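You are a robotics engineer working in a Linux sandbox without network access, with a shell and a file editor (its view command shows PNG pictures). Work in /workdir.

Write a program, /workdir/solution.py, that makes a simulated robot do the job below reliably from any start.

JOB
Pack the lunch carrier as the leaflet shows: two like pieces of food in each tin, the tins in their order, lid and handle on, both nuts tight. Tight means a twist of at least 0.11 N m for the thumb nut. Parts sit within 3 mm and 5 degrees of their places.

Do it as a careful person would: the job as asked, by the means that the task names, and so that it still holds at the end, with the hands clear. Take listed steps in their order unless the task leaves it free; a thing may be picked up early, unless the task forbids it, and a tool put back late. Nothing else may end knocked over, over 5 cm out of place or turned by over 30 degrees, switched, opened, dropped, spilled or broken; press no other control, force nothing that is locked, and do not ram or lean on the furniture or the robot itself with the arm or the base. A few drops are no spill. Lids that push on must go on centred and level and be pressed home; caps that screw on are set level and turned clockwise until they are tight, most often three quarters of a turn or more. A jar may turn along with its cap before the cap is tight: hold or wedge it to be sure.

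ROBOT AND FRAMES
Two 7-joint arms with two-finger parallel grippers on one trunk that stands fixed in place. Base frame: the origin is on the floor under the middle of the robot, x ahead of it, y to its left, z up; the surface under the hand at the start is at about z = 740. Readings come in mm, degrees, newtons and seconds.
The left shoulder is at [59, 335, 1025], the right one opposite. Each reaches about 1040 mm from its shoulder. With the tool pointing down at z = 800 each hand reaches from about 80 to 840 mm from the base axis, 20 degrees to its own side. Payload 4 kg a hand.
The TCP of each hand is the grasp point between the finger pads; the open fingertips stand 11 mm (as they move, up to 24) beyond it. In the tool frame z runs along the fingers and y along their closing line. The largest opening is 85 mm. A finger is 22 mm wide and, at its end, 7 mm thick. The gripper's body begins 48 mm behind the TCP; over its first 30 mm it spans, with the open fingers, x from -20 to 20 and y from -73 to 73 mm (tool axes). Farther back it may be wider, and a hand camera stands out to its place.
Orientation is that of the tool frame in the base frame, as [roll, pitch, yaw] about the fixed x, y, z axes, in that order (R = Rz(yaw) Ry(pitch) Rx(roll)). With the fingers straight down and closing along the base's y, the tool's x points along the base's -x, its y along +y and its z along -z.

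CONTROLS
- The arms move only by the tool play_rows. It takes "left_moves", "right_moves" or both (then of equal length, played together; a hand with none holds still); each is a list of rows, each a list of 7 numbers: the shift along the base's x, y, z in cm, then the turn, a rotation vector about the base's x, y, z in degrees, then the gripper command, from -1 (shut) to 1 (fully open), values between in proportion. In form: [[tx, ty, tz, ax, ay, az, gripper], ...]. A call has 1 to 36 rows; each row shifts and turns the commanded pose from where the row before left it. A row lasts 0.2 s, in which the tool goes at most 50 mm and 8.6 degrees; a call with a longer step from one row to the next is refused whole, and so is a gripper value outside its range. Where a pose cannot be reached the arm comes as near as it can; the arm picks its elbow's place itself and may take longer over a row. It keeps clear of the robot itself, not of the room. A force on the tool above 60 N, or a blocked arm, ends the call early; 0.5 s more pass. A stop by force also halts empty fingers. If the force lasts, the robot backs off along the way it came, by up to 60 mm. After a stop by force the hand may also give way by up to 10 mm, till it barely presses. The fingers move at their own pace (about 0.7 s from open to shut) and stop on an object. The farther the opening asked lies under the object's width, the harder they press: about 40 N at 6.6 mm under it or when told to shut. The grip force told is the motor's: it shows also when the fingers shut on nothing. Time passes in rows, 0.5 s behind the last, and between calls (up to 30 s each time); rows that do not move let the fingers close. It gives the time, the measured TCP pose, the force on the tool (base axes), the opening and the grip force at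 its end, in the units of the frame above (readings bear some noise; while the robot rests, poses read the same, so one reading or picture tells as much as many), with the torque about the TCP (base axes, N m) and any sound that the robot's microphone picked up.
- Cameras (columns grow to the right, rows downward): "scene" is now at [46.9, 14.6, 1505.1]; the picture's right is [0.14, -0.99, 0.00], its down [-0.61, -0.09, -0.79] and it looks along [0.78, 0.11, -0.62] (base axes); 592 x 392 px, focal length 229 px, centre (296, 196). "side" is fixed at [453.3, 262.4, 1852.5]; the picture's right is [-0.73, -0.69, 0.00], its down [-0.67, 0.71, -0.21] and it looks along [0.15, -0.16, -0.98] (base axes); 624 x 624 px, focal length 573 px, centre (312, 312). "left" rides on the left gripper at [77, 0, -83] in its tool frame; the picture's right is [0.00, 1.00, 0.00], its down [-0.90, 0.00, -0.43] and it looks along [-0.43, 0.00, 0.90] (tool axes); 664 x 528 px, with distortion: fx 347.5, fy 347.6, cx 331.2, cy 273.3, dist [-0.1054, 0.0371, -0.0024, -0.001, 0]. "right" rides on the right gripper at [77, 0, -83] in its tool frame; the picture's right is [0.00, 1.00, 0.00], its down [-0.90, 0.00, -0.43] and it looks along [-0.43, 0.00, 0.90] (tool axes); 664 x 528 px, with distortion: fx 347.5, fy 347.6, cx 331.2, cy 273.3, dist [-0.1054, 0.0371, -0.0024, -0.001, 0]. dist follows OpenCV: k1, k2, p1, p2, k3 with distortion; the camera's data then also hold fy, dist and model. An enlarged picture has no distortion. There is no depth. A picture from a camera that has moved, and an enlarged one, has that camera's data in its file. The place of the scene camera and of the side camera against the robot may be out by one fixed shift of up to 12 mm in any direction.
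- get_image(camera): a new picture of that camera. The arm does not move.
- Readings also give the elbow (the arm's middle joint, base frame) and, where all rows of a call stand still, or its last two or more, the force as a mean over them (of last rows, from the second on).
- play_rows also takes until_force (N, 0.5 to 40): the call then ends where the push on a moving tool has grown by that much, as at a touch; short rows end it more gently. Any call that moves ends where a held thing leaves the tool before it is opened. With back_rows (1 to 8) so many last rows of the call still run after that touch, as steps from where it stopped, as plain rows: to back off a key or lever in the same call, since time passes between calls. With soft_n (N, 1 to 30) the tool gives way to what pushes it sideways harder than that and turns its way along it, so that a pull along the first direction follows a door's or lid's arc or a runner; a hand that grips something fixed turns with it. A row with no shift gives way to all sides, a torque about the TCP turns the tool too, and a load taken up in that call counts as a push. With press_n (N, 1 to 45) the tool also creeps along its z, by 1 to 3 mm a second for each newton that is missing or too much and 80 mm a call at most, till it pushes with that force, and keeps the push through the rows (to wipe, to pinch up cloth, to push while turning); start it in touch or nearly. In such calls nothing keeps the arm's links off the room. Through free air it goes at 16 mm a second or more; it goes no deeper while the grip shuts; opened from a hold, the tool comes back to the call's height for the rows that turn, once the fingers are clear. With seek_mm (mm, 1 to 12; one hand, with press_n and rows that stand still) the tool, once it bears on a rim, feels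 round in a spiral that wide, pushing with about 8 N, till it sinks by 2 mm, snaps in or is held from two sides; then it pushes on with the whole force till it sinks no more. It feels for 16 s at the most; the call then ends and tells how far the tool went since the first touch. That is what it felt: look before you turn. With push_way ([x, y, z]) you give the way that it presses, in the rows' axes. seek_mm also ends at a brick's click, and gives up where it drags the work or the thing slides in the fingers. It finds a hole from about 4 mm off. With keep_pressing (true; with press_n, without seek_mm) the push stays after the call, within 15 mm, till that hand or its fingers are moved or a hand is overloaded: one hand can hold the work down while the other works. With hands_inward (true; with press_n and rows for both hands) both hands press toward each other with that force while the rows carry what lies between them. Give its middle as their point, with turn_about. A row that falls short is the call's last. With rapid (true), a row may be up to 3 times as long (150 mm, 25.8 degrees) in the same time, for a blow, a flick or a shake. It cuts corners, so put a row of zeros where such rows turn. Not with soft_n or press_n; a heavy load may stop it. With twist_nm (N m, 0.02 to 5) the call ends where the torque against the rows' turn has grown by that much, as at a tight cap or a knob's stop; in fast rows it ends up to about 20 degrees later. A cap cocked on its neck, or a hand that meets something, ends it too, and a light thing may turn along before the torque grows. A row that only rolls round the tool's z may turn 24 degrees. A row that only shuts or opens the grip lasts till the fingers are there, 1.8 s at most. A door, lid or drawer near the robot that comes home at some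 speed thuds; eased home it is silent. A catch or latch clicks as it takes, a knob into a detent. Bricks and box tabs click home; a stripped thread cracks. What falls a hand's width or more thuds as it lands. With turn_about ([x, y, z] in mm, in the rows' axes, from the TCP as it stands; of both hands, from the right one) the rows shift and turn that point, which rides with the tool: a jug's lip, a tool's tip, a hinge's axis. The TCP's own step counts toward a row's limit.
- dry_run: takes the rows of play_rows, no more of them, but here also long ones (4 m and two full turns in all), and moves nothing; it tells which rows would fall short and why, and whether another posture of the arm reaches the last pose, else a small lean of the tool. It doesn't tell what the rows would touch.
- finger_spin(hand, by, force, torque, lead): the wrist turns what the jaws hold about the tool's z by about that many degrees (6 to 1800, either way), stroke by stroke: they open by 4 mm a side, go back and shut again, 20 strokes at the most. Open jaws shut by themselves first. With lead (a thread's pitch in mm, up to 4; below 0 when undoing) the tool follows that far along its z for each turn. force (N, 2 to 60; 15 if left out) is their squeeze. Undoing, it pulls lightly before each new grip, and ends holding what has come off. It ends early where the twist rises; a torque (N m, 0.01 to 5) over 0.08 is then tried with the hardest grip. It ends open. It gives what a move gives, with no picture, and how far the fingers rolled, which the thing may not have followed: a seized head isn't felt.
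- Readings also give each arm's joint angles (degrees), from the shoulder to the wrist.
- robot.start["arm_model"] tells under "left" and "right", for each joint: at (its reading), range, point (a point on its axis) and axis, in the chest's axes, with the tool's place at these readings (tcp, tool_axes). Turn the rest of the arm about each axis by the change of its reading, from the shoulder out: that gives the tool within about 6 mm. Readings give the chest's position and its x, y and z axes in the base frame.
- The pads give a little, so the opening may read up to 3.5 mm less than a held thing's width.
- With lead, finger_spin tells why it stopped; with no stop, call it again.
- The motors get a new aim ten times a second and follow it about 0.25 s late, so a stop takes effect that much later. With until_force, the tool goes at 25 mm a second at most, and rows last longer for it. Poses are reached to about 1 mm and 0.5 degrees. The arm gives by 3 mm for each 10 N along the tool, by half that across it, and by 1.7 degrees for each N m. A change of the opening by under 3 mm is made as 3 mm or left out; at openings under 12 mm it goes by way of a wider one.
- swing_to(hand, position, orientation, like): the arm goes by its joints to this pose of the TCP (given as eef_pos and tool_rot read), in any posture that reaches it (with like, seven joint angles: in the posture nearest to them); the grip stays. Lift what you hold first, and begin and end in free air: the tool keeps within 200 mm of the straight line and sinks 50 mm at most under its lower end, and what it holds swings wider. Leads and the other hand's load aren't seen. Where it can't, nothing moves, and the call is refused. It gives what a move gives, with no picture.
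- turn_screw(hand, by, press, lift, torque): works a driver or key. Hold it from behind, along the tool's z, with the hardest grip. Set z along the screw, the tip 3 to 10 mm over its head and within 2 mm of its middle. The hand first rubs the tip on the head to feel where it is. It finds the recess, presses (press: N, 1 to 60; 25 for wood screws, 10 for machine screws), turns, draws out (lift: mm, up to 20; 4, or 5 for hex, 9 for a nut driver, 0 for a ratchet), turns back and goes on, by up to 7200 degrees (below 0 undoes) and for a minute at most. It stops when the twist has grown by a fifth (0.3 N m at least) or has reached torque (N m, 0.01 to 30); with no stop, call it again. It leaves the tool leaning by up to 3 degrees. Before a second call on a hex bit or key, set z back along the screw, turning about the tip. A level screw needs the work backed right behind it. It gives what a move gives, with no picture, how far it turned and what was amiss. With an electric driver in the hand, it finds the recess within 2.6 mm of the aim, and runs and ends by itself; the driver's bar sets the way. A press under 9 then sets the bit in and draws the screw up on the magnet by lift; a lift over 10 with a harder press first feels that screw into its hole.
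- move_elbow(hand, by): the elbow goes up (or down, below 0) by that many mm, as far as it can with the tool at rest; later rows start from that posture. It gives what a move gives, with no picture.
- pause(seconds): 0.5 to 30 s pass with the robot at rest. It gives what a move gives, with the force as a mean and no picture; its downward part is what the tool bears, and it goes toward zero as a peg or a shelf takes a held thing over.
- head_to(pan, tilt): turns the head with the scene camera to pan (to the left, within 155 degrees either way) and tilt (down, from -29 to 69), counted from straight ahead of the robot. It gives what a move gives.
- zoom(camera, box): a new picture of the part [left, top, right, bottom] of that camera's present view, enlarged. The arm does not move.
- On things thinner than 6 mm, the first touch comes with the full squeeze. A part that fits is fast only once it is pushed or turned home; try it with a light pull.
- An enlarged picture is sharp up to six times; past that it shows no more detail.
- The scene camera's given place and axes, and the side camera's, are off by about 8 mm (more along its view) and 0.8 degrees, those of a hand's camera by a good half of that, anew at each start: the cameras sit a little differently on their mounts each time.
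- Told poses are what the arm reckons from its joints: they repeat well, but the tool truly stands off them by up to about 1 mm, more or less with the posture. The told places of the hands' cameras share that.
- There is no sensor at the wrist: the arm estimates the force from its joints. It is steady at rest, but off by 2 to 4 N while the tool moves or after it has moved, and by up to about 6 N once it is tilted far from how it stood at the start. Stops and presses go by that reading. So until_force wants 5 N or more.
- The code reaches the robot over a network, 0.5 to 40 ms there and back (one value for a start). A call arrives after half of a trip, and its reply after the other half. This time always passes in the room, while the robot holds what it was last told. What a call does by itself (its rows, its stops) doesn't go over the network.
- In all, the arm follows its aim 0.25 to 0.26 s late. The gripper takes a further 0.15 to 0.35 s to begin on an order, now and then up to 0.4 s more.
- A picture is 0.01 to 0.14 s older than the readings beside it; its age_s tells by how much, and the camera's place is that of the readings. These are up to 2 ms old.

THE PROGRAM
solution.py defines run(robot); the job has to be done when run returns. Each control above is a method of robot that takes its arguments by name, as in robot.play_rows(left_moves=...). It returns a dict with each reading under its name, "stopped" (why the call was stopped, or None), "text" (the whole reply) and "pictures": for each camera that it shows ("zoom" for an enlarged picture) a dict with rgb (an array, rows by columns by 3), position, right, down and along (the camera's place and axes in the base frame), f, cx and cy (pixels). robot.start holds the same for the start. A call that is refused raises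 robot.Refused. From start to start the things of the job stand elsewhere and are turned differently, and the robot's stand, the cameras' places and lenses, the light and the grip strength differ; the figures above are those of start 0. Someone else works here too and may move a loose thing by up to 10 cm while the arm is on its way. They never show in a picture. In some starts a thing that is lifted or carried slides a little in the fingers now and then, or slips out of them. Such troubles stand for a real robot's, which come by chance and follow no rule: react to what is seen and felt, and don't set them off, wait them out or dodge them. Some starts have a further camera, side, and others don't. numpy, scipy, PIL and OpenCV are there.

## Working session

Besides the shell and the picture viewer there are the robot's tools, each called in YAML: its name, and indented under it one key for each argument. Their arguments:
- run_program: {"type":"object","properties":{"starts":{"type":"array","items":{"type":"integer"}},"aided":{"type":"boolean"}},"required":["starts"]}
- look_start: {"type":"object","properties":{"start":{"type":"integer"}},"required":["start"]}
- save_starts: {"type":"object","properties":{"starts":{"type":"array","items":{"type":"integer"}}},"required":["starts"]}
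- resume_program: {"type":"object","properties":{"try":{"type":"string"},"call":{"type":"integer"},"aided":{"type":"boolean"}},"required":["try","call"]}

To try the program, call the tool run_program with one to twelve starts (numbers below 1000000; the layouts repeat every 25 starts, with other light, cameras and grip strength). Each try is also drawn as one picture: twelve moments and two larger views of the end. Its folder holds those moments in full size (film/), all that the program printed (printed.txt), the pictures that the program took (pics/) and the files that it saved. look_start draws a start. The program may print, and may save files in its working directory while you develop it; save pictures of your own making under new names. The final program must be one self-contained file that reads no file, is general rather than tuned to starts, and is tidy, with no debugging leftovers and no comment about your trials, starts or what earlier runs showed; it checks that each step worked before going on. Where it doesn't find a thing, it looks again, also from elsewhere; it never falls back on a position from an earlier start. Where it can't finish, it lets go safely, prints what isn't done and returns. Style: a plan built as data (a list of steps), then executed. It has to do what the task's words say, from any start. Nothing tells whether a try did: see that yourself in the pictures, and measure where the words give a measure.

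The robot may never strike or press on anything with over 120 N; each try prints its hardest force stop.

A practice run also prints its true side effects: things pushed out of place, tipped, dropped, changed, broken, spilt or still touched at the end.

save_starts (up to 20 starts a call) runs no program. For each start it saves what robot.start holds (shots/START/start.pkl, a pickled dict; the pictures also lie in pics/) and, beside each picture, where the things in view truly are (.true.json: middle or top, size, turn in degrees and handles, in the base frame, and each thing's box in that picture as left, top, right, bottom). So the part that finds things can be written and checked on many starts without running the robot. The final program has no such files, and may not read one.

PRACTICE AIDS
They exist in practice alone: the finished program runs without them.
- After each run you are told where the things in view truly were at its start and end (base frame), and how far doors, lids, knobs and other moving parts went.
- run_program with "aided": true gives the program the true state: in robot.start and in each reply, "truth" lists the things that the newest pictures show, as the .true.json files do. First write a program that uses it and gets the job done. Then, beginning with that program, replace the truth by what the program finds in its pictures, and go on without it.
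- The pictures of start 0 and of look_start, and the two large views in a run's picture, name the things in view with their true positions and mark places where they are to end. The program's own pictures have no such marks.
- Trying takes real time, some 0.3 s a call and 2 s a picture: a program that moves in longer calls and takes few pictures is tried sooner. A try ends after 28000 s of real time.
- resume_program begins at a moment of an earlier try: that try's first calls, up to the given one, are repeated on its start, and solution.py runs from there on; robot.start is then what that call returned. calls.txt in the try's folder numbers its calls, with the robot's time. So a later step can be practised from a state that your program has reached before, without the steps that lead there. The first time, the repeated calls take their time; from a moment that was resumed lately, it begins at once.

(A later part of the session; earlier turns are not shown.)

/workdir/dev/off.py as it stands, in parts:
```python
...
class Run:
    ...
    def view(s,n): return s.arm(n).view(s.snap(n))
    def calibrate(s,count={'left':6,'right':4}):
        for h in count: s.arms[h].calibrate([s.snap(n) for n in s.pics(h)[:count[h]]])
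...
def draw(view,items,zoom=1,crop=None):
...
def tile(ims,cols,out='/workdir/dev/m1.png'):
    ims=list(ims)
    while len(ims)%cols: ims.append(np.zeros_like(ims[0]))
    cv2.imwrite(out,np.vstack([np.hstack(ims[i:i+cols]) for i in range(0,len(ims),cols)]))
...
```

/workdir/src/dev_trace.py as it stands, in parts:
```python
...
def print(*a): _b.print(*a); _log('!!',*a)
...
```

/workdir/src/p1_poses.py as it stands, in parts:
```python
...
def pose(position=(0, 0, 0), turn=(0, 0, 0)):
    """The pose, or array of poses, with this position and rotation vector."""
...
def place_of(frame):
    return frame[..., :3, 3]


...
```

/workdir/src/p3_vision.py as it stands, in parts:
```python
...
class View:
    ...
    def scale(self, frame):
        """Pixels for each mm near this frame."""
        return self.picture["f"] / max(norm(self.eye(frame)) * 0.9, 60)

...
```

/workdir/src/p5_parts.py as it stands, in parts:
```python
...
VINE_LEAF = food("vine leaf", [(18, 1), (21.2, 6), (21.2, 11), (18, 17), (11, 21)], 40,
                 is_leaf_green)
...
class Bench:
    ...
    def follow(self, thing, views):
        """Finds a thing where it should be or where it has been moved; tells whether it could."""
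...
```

run_program:
  starts: [0,3,12,19]
  aided: true

```text
start 0: the program ran to its end; ended at 197 s after 109 calls; force stops 0; side effects: none; picture: runs/021_start0/film.png
truly, at the start (base frame, mm): carrier frame middle [735.0, 100.0, 813.0], turned -90.0 degrees; green tin middle [587.0, 306.0, 760.0], turned -75.0 degrees; stuffed vine leaf middle [575.0, -245.0, 755.0], turned -10.0 degrees; stuffed vine leaf middle [645.0, -95.0, 755.0], turned 30.0 degrees; red tin middle [618.0, 531.0, 760.0], turned 19.0 degrees; kibbeh dome middle [575.0, -95.0, 757.0], turned -90.0 degrees; kibbeh dome middle [645.0, -170.0, 757.0], turned 70.0 degrees; yellow tin middle [836.0, 301.0, 760.0], turned -78.0 degrees; semolina biscuit middle [575.0, -170.0, 755.0], turned -50.0 degrees; semolina biscuit middle [645.0, -245.0, 755.0], turned 110.0 degrees; carrier lid middle [827.0, -78.0, 754.0], turned 79.0 degrees; carrier handle middle [854.0, -225.0, 771.0], turned -28.0 degrees; thumb nut middle [706.0, 338.0, 748.0], turned -123.0 degrees; thumb nut middle [619.0, 68.0, 748.0], turned -17.0 degrees; blue platter middle [610.0, -170.0, 746.0], turned -90.0 degrees
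truly, at the end (base frame, mm): carrier frame middle [610.0, 93.0, 813.0], turned -113.0 degrees; green tin middle [609.0, 93.0, 767.0], turned -113.0 degrees; stuffed vine leaf middle [575.0, -245.0, 755.0], turned -10.0 degrees; stuffed vine leaf middle [585.0, 100.0, 762.0], turned 34.0 degrees; red tin middle [618.0, 531.0, 760.0], turned 19.0 degrees; kibbeh dome middle [575.0, -95.0, 757.0], turned -90.0 degrees; kibbeh dome middle [645.0, -170.0, 757.0], turned 70.0 degrees; yellow tin middle [836.0, 301.0, 760.0], turned -78.0 degrees; semolina biscuit middle [575.0, -170.0, 755.0], turned -50.0 degrees; semolina biscuit middle [645.0, -245.0, 755.0], turned 110.0 degrees; carrier lid middle [827.0, -78.0, 754.0], turned 79.0 degrees; carrier handle middle [854.0, -225.0, 771.0], turned -28.0 degrees; thumb nut middle [706.0, 338.0, 748.0], turned -123.0 degrees; thumb nut middle [669.0, 250.0, 748.0], turned -3.0 degrees; blue platter middle [610.0, -170.0, 746.0], turned -90.0 degrees
pack the vine leaf: the left arm stopped in row 9 (left hand): the held thing left the tool; the commanded pose is now the measured one
pack the vine leaf: the vine leaf is not in the hand
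pack the vine leaf: the vine leaf has been moved
pack the vine leaf: the vine leaf has been moved
Not done: pack the vine leaf; pack the vine leaf; pack the red tin

start 3: the program ran to its end; ended at 651 s after 374 calls; force stops 0; side effects: none; picture: runs/021_start3/film.png
truly, at the start (base frame, mm): carrier frame middle [779.0, 191.0, 813.0], turned -168.0 degrees; green tin middle [580.0, 438.0, 760.0], turned -86.0 degrees; stuffed vine leaf middle [608.0, -140.0, 755.0], turned 1.0 degrees; stuffed vine leaf middle [649.0, 20.0, 755.0], turned 41.0 degrees; red tin middle [709.0, 641.0, 760.0], turned 149.0 degrees; kibbeh dome middle [581.0, 7.0, 757.0], turned -79.0 degrees; kibbeh dome middle [663.0, -54.0, 757.0], turned 81.0 degrees; yellow tin middle [788.0, 422.0, 760.0], turned -88.0 degrees; semolina biscuit middle [594.0, -67.0, 755.0], turned -39.0 degrees; semolina biscuit middle [677.0, -128.0, 755.0], turned 121.0 degrees; carrier lid middle [841.0, 2.0, 754.0], turned -145.0 degrees; carrier handle middle [625.0, -253.0, 771.0], turned 169.0 degrees; thumb nut middle [619.0, 134.0, 748.0], turned 92.0 degrees; thumb nut middle [595.0, 263.0, 748.0], turned -7.0 degrees; blue platter middle [629.0, -60.0, 746.0], turned -79.0 degrees
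truly, at the end (base frame, mm): carrier frame middle [617.0, 192.0, 813.0], turned -111.0 degrees; green tin middle [617.0, 193.0, 767.0], turned -112.0 degrees; stuffed vine leaf middle [608.0, -140.0, 755.0], turned 1.0 degrees; stuffed vine leaf middle [592.0, 196.0, 762.0], turned 21.0 degrees; red tin middle [709.0, 641.0, 760.0], turned 149.0 degrees; kibbeh dome middle [581.0, 7.0, 757.0], turned -79.0 degrees; kibbeh dome middle [663.0, -54.0, 757.0], turned 81.0 degrees; yellow tin middle [788.0, 422.0, 760.0], turned -88.0 degrees; semolina biscuit middle [594.0, -67.0, 755.0], turned -39.0 degrees; semolina biscuit middle [677.0, -128.0, 755.0], turned 121.0 degrees; carrier lid middle [841.0, 2.0, 754.0], turned -145.0 degrees; carrier handle middle [625.0, -253.0, 771.0], turned 169.0 degrees; thumb nut middle [685.0, 340.0, 748.0], turned 112.0 degrees; thumb nut middle [610.0, 370.0, 748.0], turned -10.0 degrees; blue platter middle [629.0, -60.0, 746.0], turned -79.0 degrees
draw the carrier near: the left arm stopped in row 4 (left hand): the held thing left the tool; the commanded pose is now the measured one
draw the carrier near: the nut is not in the hand
pack the vine leaf: the vine leaf does not sit right
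pack the vine leaf: not seen: vine leaf
pack the vine leaf: not seen: vine leaf
pack the vine leaf: not seen: vine leaf
Not done: pack the vine leaf; pack the vine leaf; pack the red tin

start 12: the program ran to its end; ended at 344 s after 193 calls; force stops 0; side effects: none; picture: runs/021_start12/film.png
truly, at the start (base frame, mm): carrier frame middle [674.0, 204.0, 813.0], turned -17.0 degrees; green tin middle [609.0, 394.0, 760.0], turned -92.0 degrees; stuffed vine leaf middle [603.0, -181.0, 755.0], turned -7.0 degrees; stuffed vine leaf middle [665.0, -28.0, 755.0], turned 33.0 degrees; red tin middle [777.0, 615.0, 760.0], turned -20.0 degrees; kibbeh dome middle [595.0, -31.0, 757.0], turned -87.0 degrees; kibbeh dome middle [669.0, -103.0, 757.0], turned 73.0 degrees; yellow tin middle [781.0, 391.0, 760.0], turned -90.0 degrees; semolina biscuit middle [599.0, -106.0, 755.0], turned -47.0 degrees; semolina biscuit middle [672.0, -177.0, 755.0], turned 113.0 degrees; carrier lid middle [825.0, 18.0, 754.0], turned -178.0 degrees; carrier handle middle [845.0, -173.0, 771.0], turned 60.0 degrees; thumb nut middle [725.0, 70.0, 748.0], turned 163.0 degrees; thumb nut middle [539.0, 248.0, 748.0], turned -44.0 degrees; blue platter middle [634.0, -104.0, 746.0], turned -87.0 degrees
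truly, at the end (base frame, mm): carrier frame middle [600.0, 150.0, 813.0], turned 66.0 degrees; green tin middle [599.0, 151.0, 767.0], turned -114.0 degrees; stuffed vine leaf middle [578.0, 160.0, 762.0], turned -37.0 degrees; stuffed vine leaf middle [628.0, 131.0, 762.0], turned 7.0 degrees; red tin middle [600.0, 150.0, 807.0], turned 65.0 degrees; kibbeh dome middle [595.0, -31.0, 757.0], turned -87.0 degrees; kibbeh dome middle [669.0, -103.0, 757.0], turned 73.0 degrees; yellow tin middle [781.0, 391.0, 760.0], turned -90.0 degrees; semolina biscuit middle [599.0, -106.0, 755.0], turned -47.0 degrees; semolina biscuit middle [672.0, -177.0, 755.0], turned 113.0 degrees; carrier lid middle [825.0, 18.0, 754.0], turned -178.0 degrees; carrier handle middle [845.0, -173.0, 771.0], turned 60.0 degrees; thumb nut middle [725.0, 70.0, 748.0], turned 163.0 degrees; thumb nut middle [579.0, 326.0, 748.0], turned -89.0 degrees; blue platter middle [634.0, -104.0, 746.0], turned -87.0 degrees
pack the green tin: the green tin has been moved
pack the vine leaf: the vine leaf does not sit right
pack the vine leaf: the vine leaf does not sit right
pack the red tin: the red tin did not go in
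The lunch carrier is packed.

start 19: the program ran to its end; ended at 205 s after 110 calls; force stops 0; side effects: lc food0b is still touched; picture: runs/021_start19/film.png
truly, at the start (base frame, mm): carrier frame middle [712.0, 221.0, 813.0], turned 177.0 degrees; green tin middle [540.0, 354.0, 760.0], turned -88.0 degrees; stuffed vine leaf middle [519.0, -84.0, 755.0], turned -8.0 degrees; stuffed vine leaf middle [583.0, 69.0, 755.0], turned 32.0 degrees; red tin middle [668.0, 656.0, 760.0], turned -104.0 degrees; kibbeh dome middle [513.0, 66.0, 757.0], turned -88.0 degrees; kibbeh dome middle [586.0, -6.0, 757.0], turned 72.0 degrees; yellow tin middle [784.0, 397.0, 760.0], turned -100.0 degrees; semolina biscuit middle [516.0, -9.0, 755.0], turned -48.0 degrees; semolina biscuit middle [589.0, -81.0, 755.0], turned 112.0 degrees; carrier lid middle [753.0, -14.0, 754.0], turned -87.0 degrees; carrier handle middle [750.0, -209.0, 771.0], turned 53.0 degrees; thumb nut middle [592.0, 205.0, 748.0], turned -14.0 degrees; thumb nut middle [661.0, 376.0, 748.0], turned 29.0 degrees; blue platter middle [551.0, -8.0, 746.0], turned -88.0 degrees
truly, at the end (base frame, mm): carrier frame middle [573.0, 259.0, 813.0], turned -101.0 degrees; green tin middle [572.0, 260.0, 767.0], turned -101.0 degrees; stuffed vine leaf middle [519.0, -84.0, 755.0], turned -8.0 degrees; stuffed vine leaf middle [599.0, 256.0, 812.0], turned 22.0 degrees; red tin middle [668.0, 656.0, 760.0], turned -104.0 degrees; kibbeh dome middle [513.0, 66.0, 757.0], turned -88.0 degrees; kibbeh dome middle [586.0, -6.0, 757.0], turned 72.0 degrees; yellow tin middle [784.0, 397.0, 760.0], turned -100.0 degrees; semolina biscuit middle [516.0, -9.0, 755.0], turned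 -48.0 degrees; semolina biscuit middle [589.0, -81.0, 755.0], turned 112.0 degrees; carrier lid middle [753.0, -14.0, 754.0], turned -87.0 degrees; carrier handle middle [750.0, -209.0, 771.0], turned 53.0 degrees; thumb nut middle [594.0, 430.0, 748.0], turned 37.0 degrees; thumb nut middle [661.0, 376.0, 748.0], turned 29.0 degrees; blue platter middle [551.0, -8.0, 746.0], turned -88.0 degrees; carrier leaflet middle [977.0, 113.0, 873.0], turned -89.0 degrees
pack the vine leaf: the vine leaf did not go in
pack the vine leaf: the vine leaf did not go in
pack the vine leaf: the vine leaf did not go in
pack the vine leaf: the vine leaf did not go in
Not done: pack the vine leaf; pack the vine leaf; pack the red tin
```

```bash
cd /workdir; sed -n '/== pack the green/,$p' runs/021_start12/log.txt | cut -c1-200 | sed 's/; the commanded pose is now the measured one//' | head -120
```

```text
== pack the green tin #26 t41.5 cpu14
  #27 l 55.8 n2 [ 509.   129.7 1059.8] [179.9 -34.9  -0.1] [-0.2 -1.5 -2.5] Tz -0.09 g 0.0 18.1 j7 -61.9  
  #28 l 60.5 n18 [610.9 419.7 999.4] [-179.8   -0.3   88.2] [-0.4 -0.7  0.4] Tz 0.04 g 30.1 0.1 j7 -82.4  
     follow tin_sh v1 q0.86 [609.5 394.3 740.4] y88.1 t0.0 d[0.8 0.4 0.2][-0.   0.   0.1] | err [0.5 0.3 0.4] yaw 0.1 ttilt 0
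     follow tin_sh v1 q0.91 [781.3 392.2 741.2] y89.9 t0.0 d[1.1 0.7 0.3][-0.   0.  -0.1] | err [0.3 1.2 1.2] yaw -0.1 ttilt 0
  #30 l 63.5 n12 [667.8 392.2 821.6] [179.9   0.2  87.8] [0.3 0.3 0.2] Tz -0.03 g 30.1 0.1 j7 -84.7  
     approach tin_sh v1 q-0.02 [610.  394.1 740.4] y87.5 t0.0 d[-0.2 -0.5  0. ][ 0.   0.  -0.5] | err [ -5.  -55.9   0.4] yaw 1.5 ttilt 0
!! pack the green tin: the green tin has been moved
  #32 l 65.5 n7 [ 667.8  392.3 1001.1] [179.9   0.2  87.8] [-0.1 -0.6 -0.1] Tz 0.08 g 30.1 0.0 j7 -84.0  
== pack the green tin #32 t65.5 cpu14
  #33 l 66.7 n2 [ 667.9  392.3 1000.2] [179.9   0.2  87.8] [-0.1 -0.6  0. ] Tz 0.09 g 30.1 0.1 j7 -84.0  
  #34 l 68.6 n7 [ 610.3  420.1 1000.4] [-179.9    0.2   88.2] [ 0.2 -0.1 -0.6] Tz -0.03 g 30.1 0.1 j7 -81.3  
     follow tin_sh v1 q0.01 [609.2 392.5 740.4] y87.7 t0.0 d[-1.8  0.2 -0. ][-0.   0.  -0.3] | err [ -5.8 -57.5   0.4] yaw 1.7 ttilt 0
     follow tin_sh v1 q0.92 [781.2 392.4 741.3] y89.9 t0.0 d[0.3 0.1 0.1][-0. -0. -0.] | err [0.2 1.4 1.3] yaw -0.1 ttilt 0
  #36 l 70.1 n2 [ 610.3  420.1 1000.3] [-179.8    0.2   88.2] [ 0.1 -0.1 -0.5] Tz -0.03 g 30.1 0.0 j7 -81.3  
  #37 l 72.0 n7 [617.2 476.  999.7] [179.8  -0.2  86.6] [-0.1  0.2 -0.5] Tz -0.06 g 30.1 0.0 j7 -74.1  
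     follow tin_sh v1 q0.87 [615.8 450.3 740.6] y86.5 t0.0 d[-0.1 -0.   0. ][-0. -0. -0.] | err [0.8 0.3 0.6] yaw 0.5 ttilt 0
     follow tin_sh v1 q0.91 [781.1 392.5 741.3] y89.9 t0.0 d[ 0.1  0.1 -0. ][-0.  -0.   0.1] | err [0.1 1.5 1.3] yaw -0.1 ttilt 0
  #39 l 75.0 n12 [674.4 446.4 821.3] [-179.8   -0.1   86.5] [-1.2 -0.7 -0.2] Tz 0.06 g 30.1 0.0 j7 -79.3  
     approach tin_sh v1 q0.93 [615.4 449.6 740.6] y86.5 t0.0 d[-0.8  0.3 -0. ][-0.  -0.   0.1] | err [ 0.4 -0.4  0.6] yaw 0.5 ttilt 0
  #41 l 77.9 n12 [674.8 446.8 776.8] [179.8  -0.1  86.5] [-0.8  0.6 -0.7] Tz 0.41 g 30.1 0.2 j7 -79.3 {'until_force': 7} 
  #42 l 79.5 n2 [674.8 446.8 776.9] [179.8  -0.1  86.5] [-0.9  0.9  0.6] Tz 0.28 g 4.3 20.4 j7 -79.3  
  #43 l 80.8 n4 [674.3 446.6 802.4] [179.7  -0.1  86.5] [-0.5 -0.9 -1. ] Tz -0.24 g 4.3 20.3 j7 -79.1  
     look tin_sh v1 q0.92 [616.2 450.5 765.7] y85.6 t0.4 d[ 1.2 -1.1 -0.3][-0.2 -0.2 -1. ] | err [0.  0.4 1.2] yaw -0.4 ttilt 0
  #45 l 86.3 n25 [659.1 267.6 942.1] [-179.8    0.5  -15.5] [-0.9 -1.1 -0.3] Tz 0.23 g 4.3 20.3 j7 -1.8  
     look tin_sh v1 q0.85 [674.7 323.8 906.1] y-16.5 t0.4 d[-0.  -0.3  0.1][-0.3  0.   0. ] | err [ 0.8 -0.2  2.1] yaw 0.5 ttilt 1
     follow frame_ v1 q0.88 [674.6 203.1 740.7] y163.5 t0.0 d[ 0.4  0.3 -0.6][ 0.  -0.  -0.1] | err [ 0.6 -0.9  0.7] yaw 0.5 ttilt 0
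     follow nut_sh v1 q0.97 [726.   70.7 742.2] y-0.0 t0.0 d[-0.   0.1  0.2][-0. -0. -0.] | err [1.  0.7 2.2] yaw 17.0 ttilt 0
  #47 l 88.7 n8 [658.4 147.4 901.7] [-179.8   -0.1  -15.7] [-0.3 -1.2 -2.1] Tz 0.13 g 4.3 20.4 j7 -12.8  
     look tin_sh v1 q0.90 [674.4 203.3 865.8] y-16.6 t0.2 d[-0.  -0.1  0.1][-0.1  0.   0.1] | err [ 0.4 -0.6  1.3] yaw 0.4 ttilt 0
     aim frame_ v2 q0.82 [674.5 203.2 740.7] y163.5 t0.0 d[ 0.1 -0.1 -0. ][0.  0.  0.1] | err [ 0.5 -0.8  0.7] yaw 0.5 ttilt 0
     aim rods_s v2 q0.72 [674.1 203.8 740.7] y164.1 t0.0 d[ 0.5 -0.4  0. ][0.  0.  0.5] | err [ 0.1 -0.2  0.7] yaw 1.1 ttilt 0
  #49 l 91.0 n9 [659.  147.7 884. ] [-179.4    0.1  -15.2] [-0.3 -0.2 -1.3] Tz 0.28 g 4.3 20.6 j7 -13.6 {'until_force': 5} 
     look tin_sh v1 q0.83 [674.5 204.  848.6] y-16.1 t0.2 d[ 0.  -0.1  0.1][-0. -0. -0.] | err [ 0.5 -0.1  1.1] yaw -0.1 ttilt 0
  #51 l 95.8 n21 [659.1 146.9 783.7] [-179.5    0.   -14.9] [-0.9  0.4  3. ] Tz 0.08 g 4.3 20.8 j7 -15.6 {'until_force': 8} 
  #52 l 97.5 n2 [659.  146.9 783.6] [-179.6    0.1  -14.9] [-0.6 -0.2  0.1] Tz 0.08 g 20.1 0.1 j7 -15.6  
  #53 l 100.5 n12 [685.6 198.7 960.5] [-179.5    0.1  -14.9] [-0.6 -0.7 -1. ] Tz 0.04 g 20.1 0.1 j7 -5.2  
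     inspect tin_sh v1 q0.80 [674.9 203.3 747.7] y-15.8 t0.1 d[ 0.5  0.2 -0. ][-0.1 -0.1  0. ] | err [ 0.8 -0.7  0.7] yaw 0.2 ttilt 0
     inspect shape v1 q0.76 [674.9 203.2 740.8] y163.9 t0.0 d[-0.9  0.4  0.1][-0.  -0.  -0.2] | err [ 0.9 -0.8  0.8] yaw -0.1 ttilt 0
== draw the carrier near #54 t100.5 cpu16
  #55 l 101.8 n2 [ 685.9  198.7 1001. ] [-179.6    0.   -14.9] [-0.6 -0.4 -1. ] Tz 0.0 g 20.1 0.1 j7 -3.8  
  #56 l 105.5 n14 [526.7 232.8 998.7] [179.9  -9.8  45.2] [-0.5  0.  -1.3] Tz -0.04 g 41.9 0.0 j7 -70.6  
     follow nut_sh v1 q0.97 [540.5 247.7 741.1] y-0.0 t0.0 d[-0.3  0.4  0.1][-0.  0. -0.] | err [ 1.5 -0.3  1.1] yaw 44.0 ttilt 0
     follow nut_sh v1 q0.93 [725.5  71.3 742.3] y-0.0 t0.0 d[-0.5  0.6  0. ][-0. -0. -0.] | err [0.5 1.3 2.3] yaw 17.0 ttilt 0
  #58 l 108.3 n11 [538.3 245.4 814. ] [-179.7  -10.1   45. ] [ 0.1 -0.4 -1.3] Tz 0.25 g 41.9 0.0 j7 -78.5  
     approach nut_sh v1 q0.96 [540.1 247.4 741.5] y-0.0 t0.0 d[-0.4 -0.3  0.4][-0.  0. -0.] | err [ 1.1 -0.6  1.5] yaw 44.0 ttilt 0
  #60 l 111.2 n12 [538. 246. 768.] [179.9 -10.1  45. ] [-0.6 -0.3 -0.7] Tz 0.14 g 41.9 0.1 j7 -80.6 {'until_force': 7} 
  #61 l 112.7 n2 [537.9 246.  769. ] [179.8 -10.1  45. ] [-0.6  0.2  1.8] Tz -0.04 g 24.8 17.9 j7 -80.6  
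  #62 l 114.0 n4 [538.8 245.1 793.5] [179.8 -10.1  45. ] [ 0.2  0.9 -0.9] Tz -0.19 g 24.8 17.4 j7 -80.2  
     look nut_sh v1 q0.67 [540.5 246.7 765.9] y0.0 t0.1 d[-0.5  0.1 -0. ][-0.   0.1 -0. ] | err [ 0.5 -0.3  1.4] yaw 44.0 ttilt 0
     look nut_sh v1 q0.67 [540.5 246.7 765.9] y0.0 t0.1 d[-0.5  0.1 -0. ][-0.   0.1 -0. ] | err [ 0.5 -0.3  1.4] yaw 44.0 ttilt 0
  #64 l 119.2 n23 [576.8 325.1 787.6] [179.4 -10.3   0.1] [ 0.3  0.  -0.6] Tz -0.04 g 24.8 18.2 j7 -18.8  
     look nut_sh v1 q0.75 [579.2 324.9 760.1] y-45.0 t0.2 d[-0.   0.1  0. ][-0.   0.1 -0. ] | err [ 0.2 -0.1  2.1] yaw 44.0 ttilt 0
  #66 l 121.7 n8 [577.3 325.1 768.8] [179.9 -10.3   0. ] [ 0.8 -0.3 -0.8] Tz -0.06 g 24.8 17.5 j7 -19.9 {'until_force': 6} ["stopped in row 8 (left hand): the force on the tool changed by as much as w
  #67 l 123.0 n2 [577.4 325.1 768.8] [179.9 -10.3   0. ] [ 0.9 -0.2 -0.5] Tz -0.06 g 33.2 0.0 j7 -19.9  
  #68 l 126.0 n8 [ 577.2  325.5 1000.6] [179.9 -10.3   0. ] [ 0.4 -1.8 -0.6] Tz -0.2 g 33.2 0.1 j7 -9.8  
  #69 l 128.6 n9 [697.6 197.  999.6] [-180.    -0.1  -16.2] [-0.1 -0.4 -0.4] Tz 0.02 g 30.1 0.2 j7 -1.2  
     follow shape v1 q0.76 [674.9 203.5 740.7] y163.5 t0.0 d[ 0.1 -0.3 -0.1][ 0.   0.  -0.3] | err [ 0.9 -0.5  0.7] yaw -0.5 ttilt 0
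     follow tin_sh v1 q0.91 [781.1 390.9 741. ] y90.0 t0.0 d[-1.6 -0.1 -0.3][-0.  0.  0.] | err [ 0.1 -0.1  1. ] yaw -0.0 ttilt 0
     follow nut_sh v1 q0.98 [726.1  70.6 742.4] y-0.0 t0.0 d[ 0.6 -0.7  0.1][-0.  0. -0.] | err [1.1 0.6 2.4] yaw 17.0 ttilt 0
     follow <lambd v1 q0.86 [666.  -29.6 745.7] y-0.6 t0.0 d[-1.1 -2.6  0.1][-0.  0. -0.] | err [ 1.  -1.6  1.2] yaw -33.6 ttilt 0
     follow <lambd v1 q0.95 [596.9 -31.4 746.1] y-1.0 t0.0 d[ 0.2 -0.3  0.1][-0.  0.  0.] | err [ 1.9 -0.4  2.6] yaw 86.0 ttilt 0
  #71 l 131.7 n12 [657.7 146.5 828.3] [180.    0.4 -16.7] [-0.1 -0.3 -0.2] Tz 0.03 g 30.1 0.0 j7 -11.6  
     approach shape v1 q0.81 [674.2 203.5 740.4] y164.3 t0.0 d[ 0.6  0.1 -0.3][0.  0.  0.7] | err [ 0.2 -0.5  0.4] yaw 0.3 ttilt 0
  #73 l 135.1 n12 [659.2 148.5 783.5] [-179.9    0.1  -15.7] [-0.1 -0.1 -0.2] Tz -0.01 g 30.1 0.1 j7 -13.0 {'until_force': 7} 
  #74 l 136.6 n2 [659.4 147.7 784.6] [-179.9    0.1  -15.6] [ 0.3 -1.8 -0.3] Tz 0.17 g 4.3 19.8 j7 -13.1  
  #75 l 144.3 n36 [668.2 128.2 784.5] [179.9  -0.6  49.8] [2.1 1.4 1.7] Tz -0.22 g 5.3 21.2 j7 -72.1 {'until_force': 15} 
  #76 l 147.3 n12 [662.2 134.7 784.1] [179.9  -0.3  71.8] [1.5 1.7 2. ] Tz -0.4 g 5.3 21.1 j7 -90.6 {'until_force': 15} 
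  #77 l 148.6 n2 [660.9 134.3 783.4] [179.9  -0.3  72.3] [ 0.1 -0.7 -0.4] Tz 0.03 g 20.1 0.0 j7 -91.1  
  #78 l 151.7 n13 [613.3 176.3 999.9] [179.9  -0.3  72.3] [ 0.1 -1.1 -0.7] Tz 0.09 g 20.1 0.0 j7 -88.6  
     follow shape v1 q0.17 [606.9 155.  740.3] y-108.0 t0.0 d[-1.8 -0.4 -0.1][-0.   0.   0.2] | err [-4.1 -6.   0.3] yaw 13.0 ttilt 0
     follow lid_sh v1 q0.99 [825.3  19.8 741.8] y-0.0 t0.0 d[-0.9  2.   0.1][-0. -0. -0.] | err [0.3 1.8 2.3] yaw -2.0 ttilt 0
     follow nut_sh v1 q0.96 [579.4 326.1 740.1] y-45.0 t0.0 d[-0.9  0.4  0.1][ 0.  0. -0.] | err [0.4 0.1 0.1] yaw 44.0 ttilt 0
     follow nut_sh v1 q0.94 [725.2  71.9 742.3] y-0.0 t0.0 d[-0.4  0.6  0. ][-0. -0. -0.] | err [0.2 1.9 2.3] yaw 17.0 ttilt 0
  #80 l 153.8 n2 [613.4 176.2 999.9] [179.9  -0.3  72.3] [ 0.  -1.2 -0.7] Tz 0.09 g 20.1 0.0 j7 -88.6  
  #81 l 156.1 n7 [ 622.4  180.5 1000.2] [-179.7   -0.1   59.6] [ 0.3 -0.8  0.1] Tz 0.12 g 30.1 0.1 j7 -76.2  
     follow shape v1 q0.70 [610.8 160.1 740.3] y-120.3 t0.0 d[ 0.3  0.2 -0. ][-0.  -0.  -0.1] | err [-0.2 -0.9  0.3] yaw 0.7 ttilt 0
     follow lid_sh v1 q0.99 [825.7  19.6 741.9] y-0.0 t0.0 d[ 0.3 -0.2  0.2][-0. -0. -0.] | err [0.7 1.6 2.4] yaw -2.0 ttilt 0
     follow nut_sh v1 q0.96 [579.6 325.8 740.2] y-45.0 t0.0 d[ 0.3 -0.   0.1][ 0.  0. -0.] | err [ 0.6 -0.2  0.2] yaw 44.0 ttilt 0
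     follow nut_sh v1 q0.95 [725.4  71.6 742.4] y-0.0 t0.0 d[ 0.3 -0.2  0.1][-0. -0. -0.] | err [0.4 1.6 2.4] yaw 17.0 ttilt 0
     follow <lambd v1 q0.85 [666.4 -28.7 745.7] y-0.6 t0.0 d[ 0.4  0.8 -0. ][-0. -0.  0.] | err [ 1.4 -0.7  1.2] yaw -33.6 ttilt 0
  #83 l 159.1 n12 [560.4 189.8 827.5] [179.8   0.1  59.6] [-0.1  0.  -0.4] Tz 0.14 g 30.1 0.1 j7 -78.1  
     approach shape v1 q0.79 [610.5 160.  740.6] y-119.9 t0.0 d[ 0.2 -0.3  0.3][ 0.  -0.   0.4] | err [-0.5 -1.   0.6] yaw 1.1 ttilt 0
  #85 l 162.6 n12 [559.1 189.  783.6] [179.8   0.1  60.6] [ 0.3  0.3 -0.4] Tz 0.24 g 30.1 0.1 j7 -79.1 {'until_force': 7} 
  #86 l 164.1 n2 [559.3 188.9 783.6] [179.8   0.1  60.6] [0.1 0.4 0.1] Tz 0.24 g 4.3 20.7 j7 -79.1  
  #87 l 169.4 n24 [549.9 169.8 784.1] [-179.9   -0.2   71.7] [-0.8  2.2 -0.5] Tz 0.06 g 4.3 20.7 j7 -90.1 {'until_force': 15} 
  #88 l 170.7 n2 [549.9 169.7 784.1] [-179.9   -0.2   71.7] [-0.3  0.4 -0.8] Tz -0.02 g 20.1 0.0 j7 -90.1  
  #89 l 173.8 n13 [614.1 174.9 999.1] [-179.9   -0.2   71.7] [-0.7 -0.1  0.5] Tz -0.06 g 20.1 0.1 j7 -87.3  
     follow shape v1 q0.71 [606.3 152.  740.4] y-109.3 t0.0 d[-0.7  0.6 -0.2][-0. -0. -1.] | err [ 0.3 -1.   0.4] yaw 0.7 ttilt 0
     follow lid_sh v1 q0.99 [825.2  20.1 742. ] y-0.0 t0.0 d[-0.4  0.5  0.1][-0. -0. -0.] | err [0.2 2.1 2.5] yaw -2.0 ttilt 0
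     follow nut_sh v1 q0.96 [579.6 326.1 740.4] y-45.0 t0.0 d[-0.2  0.2  0.1][ 0.  0. -0.] | err [0.6 0.1 0.4] yaw 44.0 ttilt 0
     follow nut_sh v1 q0.94 [725.1  72.1 742.4] y-0.0 t0.0 d[-0.3  0.4  0.1][-0. -0. -0.] | err [0.1 2.1 2.4] yaw 17.0 ttilt 0
== pack the vine leaf #90 t173.8 cpu20
  #91 l 175.0 n2 [ 614.1  174.7 1000.2] [-180.    -0.2   71.7] [-0.7 -0.2  0.2] Tz -0.14 g 20.1 0.0 j7 -87.3  
  #92 l 179.9 n19 [ 657.1  -24.  1000.2] [-179.9   -5.8  -30.5] [-0.7 -0.4 -0.6] Tz 0.14 g 56.1 0.1 j7 -3.4  
     follow <lambd v1 q0.95 [665.4 -28.4 745.5] y-0.6 t0.0 d[-1.1  0.4 -0.1][-0. -0.  0.] | err [ 0.4 -0.4  1. ] yaw -33.6 ttilt 0
     follow lid_sh v1 q0.99 [825.5  16.9 741.5] y-0.0 t0.0 d[ 0.3 -3.2 -0.5][-0.  0.  0.] | err [ 0.5 -1.1  2. ] yaw -2.0 ttilt 0
     follow nut_sh v1 q0.96 [725.   69.2 742.5] y-0.0 t0.0 d[-0.1 -2.8  0. ][ 0.  0. -0.] | err [ 0.  -0.8  2.5] yaw 17.0 ttilt 0
     follow <lambd v1 q0.93 [ 602.9 -182.6  745.4] y0.0 t0.0 d[-1.7 -2.3  0.1][-0.  0. -0.] | err [-0.1 -1.6  0.9] yaw 7.0 ttilt 0
     follow <lambd v1 q0.98 [ 669.6 -103.4  745.7] y-0.3 t0.0 d[-0.8 -1.1 -0.1][ 0. -0.  0.] | err [ 0.6 -0.4  2.2] yaw -73.3 ttilt 0
     follow <lambd v1 q0.91 [ 599.3 -107.1  745.1] y-0.3 t0.0 d[-1.4 -1.6  0.2][-0.  0.  0.] | err [ 0.3 -1.1  1.1] yaw 46.7 ttilt 0
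     follow <lambd v1 q0.98 [596.1 -32.  746.1] y-1.0 t0.0 d[-0.7 -0.6 -0. ][0. 0. 0.] | err [ 1.1 -1.   2.6] yaw 86.0 ttilt 0
     follow <lambd v1 q0.88 [ 673.3 -178.6  745.5] y-0.1 t0.0 d[-0.9 -1.7  0.2][-0.  0. -0.] | err [ 1.3 -1.6  1.5] yaw 66.9 ttilt 0
  #94 l 182.7 n11 [663.9 -27.3 816.3] [180.   -5.8 -30.5] [ 0.   0.2 -1.7] Tz -0.04 g 56.1 0.0 j7 -7.3  
     approach <lambd v1 q0.88 [664.5 -27.7 745.8] y-0.6 t0.0 d[-0.9  0.6  0.3][0. 0. 0.] | err [-0.5  0.3  1.3] yaw -33.6 ttilt 0
  #96 l 187.9 n25 [662.3 -26.9 765.4] [179.9  -6.4 -30.5] [-0.2 -0.7  0.4] Tz 0.11 g 56.1 0.4 j7 -8.1 {'until_force': 5} ["stopped in row 23 (left hand): the force on the tool changed by as much as wa
  #97 l 188.8 n2 [661.7 -27.2 767.7] [-179.9   -5.7  -30.5] [ 0.2 -1.  -0.2] Tz 0.02 g 56.1 0.1 j7 -8.0  
  #98 l 190.2 n2 [662.  -27.6 768.4] [-179.9   -5.8  -30.5] [ 0.1 -1.1  0. ] Tz 0.09 g 40.3 0.8 j7 -7.9  
  #99 l 191.5 n4 [662.3 -26.6 793.3] [-179.9   -5.8  -30.5] [ 1.  -0.4 -1. ] Tz -0.17 g 40.3 0.4 j7 -7.6  
     look <lambd v1 q0.78 [662.5 -26.7 767.9] y-0.5 t0.0 d[-2.3  0.   0.2][-0. -0.  0.] | err [-2.5  1.3 -1.1] yaw -32.5 ttilt 0
  #101 l 195.6 n17 [587.4 185.8 931. ] [-175.7   -3.1  -49.5] [ 0.  -0.7 -0.3] Tz -0.06 g 40.3 0.4 j7 20.8  
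     look <lambd v1 q0.74 [588.  187.7 905.7] y-19.2 t5.0 d[-0.2 -0.1  0. ][0. 0. 0.] | err [-2.3  1.8 -1.3] yaw -33.2 ttilt 5
     follow shape v1 q0.75 [605.8 151.2 740.7] y-109.3 t0.0 d[ 0.9 -0.2  0.3][ 0. -0.  0.] | err [-0.2 -1.8  0.7] yaw 0.7 ttilt 0
  #103 l 198.2 n10 [633.1 140.7 822.1] [-175.8   -3.2  -49. ] [-0.1  0.3 -0.3] Tz 0.0 g 40.3 0.6 j7 16.3  
     look <lambd v1 q0.66 [633.4 142.5 796.7] y-18.8 t4.8 d[-0.2 -0.2 -0. ][ 0. -0.  0.] | err [-1.9  1.6 -1.3] yaw -32.8 ttilt 5
     look <lambd v1 q0.81 [632.6 143.4 796.1] y-17.3 t15.1 d[-0.4 -0.1  0.2][0. 0. 0.] | err [-1.2  0.8 -2.3] yaw -31.3 ttilt 5
     aim shape v2 q0.71 [605.7 151.2 740.5] y-109.2 t0.0 d[ 0.1 -0.1 -0.2][ 0.  -0.   0.1] | err [-0.3 -1.8  0.5] yaw 0.8 ttilt 0
     aim shape v2 q0.71 [605.7 151.2 740.5] y-109.2 t0.0 d[ 0. -0. -0.][ 0. -0. -0.] | err [-0.3 -1.8  0.5] yaw 0.8 ttilt 0
  #105 l 201.8 n15 [629.7 143.7 780.9] [-175.7  -14.9  -50. ] [-0.1 -0.6 -0.6] Tz 0.14 g 40.3 1.4 j7 17.5 {'until_force': 6} 
  #106 l 203.1 n2 [629.8 143.6 781.1] [-175.9  -14.8  -49.8] [ 2.2 -1.  -0.8] Tz 0.13 g 49.6 0.2 j7 17.6  
```

```bash
cd /workdir && cat > dev/lg.sh <<'EOF'
#!/bin/bash
# lg.sh run from-pattern [lines]
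sed -n "/$2/,\$p" /workdir/runs/$1/log.txt | grep -v '^     follow.*| err \[ *-\?[0-2]\.[0-9]* *-\?[0-2]\.[0-9]* *-\?[0-3]\.' | sed -E 's/\["?.?stopped in row ([0-9]+) \([a-z]+ hand\): (the force on the tool changed|the held thing left)[^]]*\]/STOP\1 \2/; s/\{.until_force.: ([0-9]+)\}/uf\1/; s/ Tz [-0-9.]+//; s/ j7 [-0-9.]+//; s/ +/ /g; s/-0\.([] ])/0\1/g; s/ 0\. / 0 /g' | cut -c1-170 | head -${3:-40}
EOF
chmod +x dev/lg.sh; dev/lg.sh 021_start0 '== pack the vine' 34; echo; dev/lg.sh 021_start19 '== pack the vine' 24; echo;  dev/lg.sh 021_start3 '== draw' 40 | grep -B12 -A14 'held thing left' | head -30
```

```text
== pack the vine leaf #80 t153.1 cpu18
 #81 l 154.2 n2 [594. 69.9 999.9] [-179.8 0 -114.1] [ 0.1 1.6 -1.3] g 19.9 0.0 
 #82 l 158.3 n15 [621.8 -77.7 999.8] [179.9 -5.9 -45.2] [ 0.1 0.3 -1.2] g 56.2 0.0 
 #84 l 161.5 n13 [642.2 -95.1 815.3] [-179.9 -6.1 -30. ] [ 0.2 1.1 -1.5] g 56.2 0.1 
 approach <lambd v1 q0.87 [643.9 -95.5 745.2] y-0.2 t0.0 d[-0.2 0.2 0.4][0. 0 0.] | err [-1.1 -0.5 0.7] yaw -30.2 ttilt 0
 #86 l 166.7 n25 [642.3 -95.2 764.8] [-180. -6.1 -30. ] [ 0.6 -0.5 1.9] g 56.2 0.1 uf5 STOP23 the force on the tool changed
 #87 l 167.7 n2 [642. -94.2 767.3] [-180. -6.1 -30.6] [ 0.8 -0.7 -1.5] g 56.2 0.1 
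 #88 l 169.0 n2 [642. -94.3 767.5] [-180. -6.1 -30.6] [ 0.7 -1. -1.2] g 40.6 0.9 
 #89 l 170.3 n4 [641.9 -94.4 792.4] [-180. -6.1 -30.6] [ 0 -0.1 -2.2] g 40.6 1.0 
 look <lambd v1 q0.68 [642.1 -95.2 767.6] y-0.2 t0.1 d[-1.6 0.3 0.4][0 0 0] | err [-2.9 0.8 -1.9] yaw -30.2 ttilt 0
 look <lambd v1 q0.82 [641.1 -94.1 767.5] y0.4 t12.1 d[ 0.2 -0.3 0.1][0. 0 0.] | err [-2. 0.8 -2.2] yaw -29.6 ttilt 0
 #91 l 174.8 n18 [550.7 123. 931. ] [177. -13.7 -53.1] [ 0.7 0.8 -0.1] g 40.6 0.7 
 look <lambd v1 q0.90 [551. 120. 906.5] y-23.5 t5.4 d[ 0 -0.2 0.2][0. 0 0.] | err [-1.1 0.6 -1.6] yaw -30.5 ttilt 8
 #93 l 177.3 n9 [581.1 107.1 821.1] [177.5 -14. -53.7] [-0.1 0.1 -1.2] g 40.2 0.1 STOP9 the held thing left
!! pack the vine leaf: the left arm stopped in row 9 (left hand): the held thing left the tool; the commanded pose is now the measured one
 #94 l 179.3 n7 [ 580.7 107. 1000. ] [177.5 -14. -53.7] [0. 0.4 0.8] g 40.2 0.0 
== pack the vine leaf #94 t179.3 cpu19
 look <lambd v1 q0.07 [580.2 104.5 975.6] y-24.0 t4.9 d[-1.1 0 0. ][0 0 0.] | err [ -4. 4.1 224.1] yaw -58.0 ttilt 0
 look <lambd v1 q0.14 [578.6 107.7 966.1] y-23.9 t7.6 d[0.9 0.1 0 ][0 0 0] | err [ -5.2 6.9 214.5] yaw -57.9 ttilt 0
!! pack the vine leaf: the vine leaf is not in the hand
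 #96 l 180.3 n2 [580.7 107. 999.3] [177.5 -13.9 -53.7] [0.1 0.3 1.1] g 40.2 0.1 
== pack the vine leaf #96 t180.3 cpu19
 #97 l 181.3 n2 [ 580.9 107.1 1000.4] [177.5 -14. -53.7] [ 0.3 0.8 -0.2] g 40.2 0.0 
 #98 l 184.2 n10 [ 601.5 94.7 1000.4] [-179.8 0.1 -24.3] [-0.8 -0.1 0 ] g 56.2 0.1 
 follow <lambd v1 q0.48 [580.7 104.8 751.4] y-24.0 t0.0 d[-0.8 0.6 -0.1][ 0 0 0] | err [-4.3 4.8 -0.1] yaw -58.0 ttilt 0
 #100 l 186.6 n8 [513.6 77.5 999.7] [-179.8 0.1 -24.3] [ 1.4 -0.6 -0.8] g 56.2 0.0 
 follow <lambd v1 q0.57 [582.1 104.1 751.4] y-24.0 t0.0 d[ 0.8 0.5 0 ][0 0 0] | err [-2.9 4.1 -0.1] yaw -58.0 ttilt 0
 #102 l 189.6 n12 [581.7 104. 821. ] [179.8 -0.2 -23.8] [-0.7 0.8 1.4] g 56.2 0.1 
 approach <lambd v1 q0.40 [580.9 104.8 751.5] y-24.0 t0.0 d[-1.4 0.1 0 ][0 0 0] | err [-4.1 4.8 0 ] yaw -58.0 ttilt 0
!! pack the vine leaf: the vine leaf has been moved
 #104 l 191.6 n7 [ 581.4 104. 1001.3] [179.8 -0.2 -23.8] [ 1.1 1.9 -2.1] g 56.2 0.1 
== pack the vine leaf #104 t191.6 cpu19
 #105 l 192.6 n2 [ 581.5 104.3 1000.4] [179.8 -0.2 -23.8] [ 1.1 2. -2. ] g 56.2 0.1 
 #106 l 194.3 n6 [ 602.4 95.3 1000.3] [179.9 0.3 -23.8] [-0.4 -0.1 -0.8] g 56.2 0.1 

== pack the vine leaf #70 t143.2 cpu18
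 #71 l 144.3 n2 [ 571.7 287.2 1000.2] [179.9 0.4 82.1] [-0.8 -0.7 -1.2] g 20.0 0.2 
 #72 l 149.4 n21 [ 600.4 55.1 1000.2] [-180. 0.1 -30.6] [ 0.7 0.4 -1.3] g 56.1 0.0 
 #74 l 154.0 n20 [580.4 69.5 814.6] [-179.8 -0.2 44.1] [ 1. -1.2 -0.3] g 56.1 0.2 
 approach <lambd v1 q0.82 [581.7 67.4 744.6] y-0.8 t0.0 d[ 0.9 -2.1 0.2][0 0 0.] | err [-1.3 -1.6 0.1] yaw -32.8 ttilt 0
 #76 l 159.4 n25 [582.5 67.3 764. ] [179.9 0.1 44.1] [0.5 0.1 1.3] g 56.1 0.2 uf5 STOP24 the force on the tool changed
 #77 l 160.3 n2 [581.8 67.6 766.3] [179.8 0.1 44.2] [ 0.3 1. -0.7] g 56.1 0.1 
 #78 l 161.8 n2 [581.8 67.7 766.6] [179.9 0 44.7] [-0.2 1.5 0 ] g 40.5 1.4 
 #79 l 163.2 n4 [581.7 67.1 791.6] [179.8 0.1 44.7] [ 0.5 -0.5 -2.8] g 40.5 0.5 
 look <lambd v1 q0.63 [580.5 66.2 767.9] y-0.8 t0.2 d[-1.1 -0.5 1. ][0. 0 0.] | err [-2.5 -1.7 -1.6] yaw -32.8 ttilt 0
 look <lambd v1 q0.74 [580.6 66. 769.6] y-1.5 t12.2 d[-0.2 0 0.2][0 0 0.] | err [-0.8 -0.5 -0.1] yaw -33.5 ttilt 0
 #81 l 167.2 n17 [540.6 255.9 930. ] [-178. -2.6 38.5] [-0.7 -0.4 -0.2] g 40.5 0.5 
 look <lambd v1 q0.66 [539.8 256.2 907.9] y-7.2 t9.7 d[ 0.1 0.1 -0.1][0 0 0] | err [-0.5 0.1 0.8] yaw -33.2 ttilt 3
 look <lambd v1 q0.77 [537.6 254.4 904.4] y-7.4 t12.7 d[ 0.2 -0.1 0.5][0 0 0.] | err [-2.3 -1.4 -2.9] yaw -33.4 ttilt 3
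 #83 l 170.1 n10 [602. 254.9 823.4] [-178.1 -5. 34.8] [ 1.5 -0.9 -0.7] g 40.5 1.1 
 look <lambd v1 q0.82 [599.9 254.1 798. ] y-10.8 t10.2 d[ 0.1 -0.1 0.3][0 0 0.] | err [-2.3 -1.1 -3.1] yaw -33.8 ttilt 6
 aim shape v2 q0.72 [572.2 260.3 740.1] y-100.8 t0.0 d[0 0 -0.3][0 0 -0.1] | err [-0.8 1.3 0.1] yaw 0.2 ttilt 0
 aim shape v2 q0.72 [572.2 260.3 740.1] y-100.8 t0.0 d[ 0 0 0][0 0 0] | err [-0.8 1.3 0.1] yaw 0.2 ttilt 0
 #85 l 172.0 n11 [601.8 255.8 808.7] [-178.1 -5.1 34.8] [-1.5 1.1 1.1] g 40.5 0.7 uf6 STOP7 the force on the tool changed
 #86 l 173.1 n3 [602. 253.9 822.8] [-178.1 -5.1 34.8] [ 0.3 0.2 -1.3] g 40.5 1.1 
!! pack the vine leaf: the vine leaf did not go in
 #87 l 175.0 n7 [ 601.7 254.7 1000.2] [-178.3 -5.2 34.8] [ 0.2 -0.3 -2.6] g 40.5 0.8 
== pack the vine leaf #87 t175.0 cpu18
 look <lambd v1 q0.76 [600. 253.8 975. ] y-10.8 t10.0 d[0.2 0 0.2][0 0 0] | err [-2.3 -1.4 -3.1] yaw -33.8 ttilt 6

== draw the carrier near #45 t90.4 cpu15
 #46 l 91.9 n2 [733.1 198.7 999.9] [180. -4.8 8.8] [0.1 0.8 1.1] g 20.0 0.1 
 #47 l 95.0 n8 [620.1 264.9 999.9] [-180. -0.1 0.2] [ 0.2 -1.2 -0.4] g 42.0 0.0 
 #49 l 98.0 n11 [594.6 263.8 811.6] [-180. 0 -0.3] [1.4 0.6 0.3] g 42.0 0.0 
 approach nut_sh v1 q0.89 [595.3 263.9 740.6] y-0.0 t0.0 d[ 0.7 -0.1 0.4][ 0 0. 0] | err [0.3 0.9 0.6] yaw 7.0 ttilt 0
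 #51 l 101.0 n12 [595.5 263.6 767. ] [-180. 0 0.2] [0. 0.1 1.7] g 42.0 0.1 uf7 
 #52 l 102.9 n2 [595.4 263.7 767. ] [-180. 0 0.2] [-0.1 0.4 1.9] g 24.8 20.4 
 #53 l 104.4 n4 [596.2 263.6 792.7] [-180. -0.1 0.2] [-0.1 -0.2 -1.3] g 19.6 0.1 STOP4 the held thing left
!! draw the carrier near: the left arm stopped in row 4 (left hand): the held thing left the tool; the commanded pose is now the measured one
 #54 l 106.4 n7 [ 595.9 263.3 1000.7] [-180. -0.2 0.2] [0.6 0.4 0 ] g 19.6 0.0 
== draw the carrier near #54 t106.4 cpu16
 look nut_sh v1 q0.07 [596.5 263.5 974.2] y0.0 t0.1 d[ 0.6 0 -0.1][0 0.1 0 ] | err [ 1.5 -2.5 234.2] yaw 9.0 ttilt 0
 look nut_sh v1 q0.26 [589.8 263.5 978.6] y0.0 t8.9 d[ 0.1 0 0 ][0 0 0] | err [ -3.9 -2.5 238.6] yaw 9.0 ttilt 0
!! draw the carrier near: the nut is not in the hand
 #56 l 107.6 n2 [ 595.9 263.4 1000.2] [-180. -0.1 0.2] [0.6 0.3 0 ] g 19.6 0.0 
== draw the carrier near #56 t107.6 cpu16
 #57 l 108.8 n2 [ 595.9 263.4 1000.3] [-180. -0.1 0.2] [0.4 0.3 0.1] g 19.6 0.0 
 #58 l 111.0 n6 [622. 263.6 999.2] [-180. -0.1 0.2] [-0.4 0.8 0.7] g 41.6 0.1 
 #60 l 114.0 n11 [594.5 266.6 812.2] [180. 0 -0.3] [0. 1.5 0.6] g 41.6 0.0 
 approach nut_sh v1 q0.89 [595.3 265.9 740.5] y-0.0 t0.0 d[ 0.5 -0.1 0.4][ 0 0. 0] | err [ 0.3 -0.1 0.5] yaw 9.0 ttilt 0
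 #62 l 117.0 n12 [595.5 265.1 766.4] [180. 0.1 0.1] [ 0.3 -1.4 1.3] g 41.6 0.1 uf7 
 #63 l 119.1 n2 [595.5 265.1 766.4] [180. 0.1 0.1] [ 0.4 -1.4 1.3] g 24.4 20.7 
 #64 l 120.4 n4 [595.9 265. 790.7] [180. 0.1 0.1] [-0.2 -0.9 -0.1] g 24.4 20.7 
```

```bash
cd /workdir/dev && export OMP_NUM_THREADS=1 && cat > t7.py <<'EOF'
from off import *
ims=[]
for d,ns in (('021_start0',(85,90,92,99,101)),('021_start19',(75,80,82,84,88)),('021_start12',(95,100,102,104,108))):
    r=Run(d); r.calibrate()
    for n in ns:
        v=r.view(n); tr=[t for t in r.rep[n][2]['truth'] if 'vine' in t['name']]; t=min(tr,key=lambda t:norm(t['centre']-place_of(v.tool)))
        T=pose((*t['centre'][:2],t['centre'][2]-11)); z=7/v.scale(T)*0.62
        ims.append(draw(v,[(VINE_LEAF.shape,T)],zoom=z,crop=(place_of(T)+(0,0,10),140)))
tile(ims,5)
print(t)
EOF
python3 t7.py
```

```text
{'name': 'stuffed vine leaf', 'centre': [634.0, 141.0, 762.0], 'size': [43.0, 43.0, 22.0], 'yaw': 12.0, 'tilt': 0, 'foot_top_z': [751.0, 772.0]}
```

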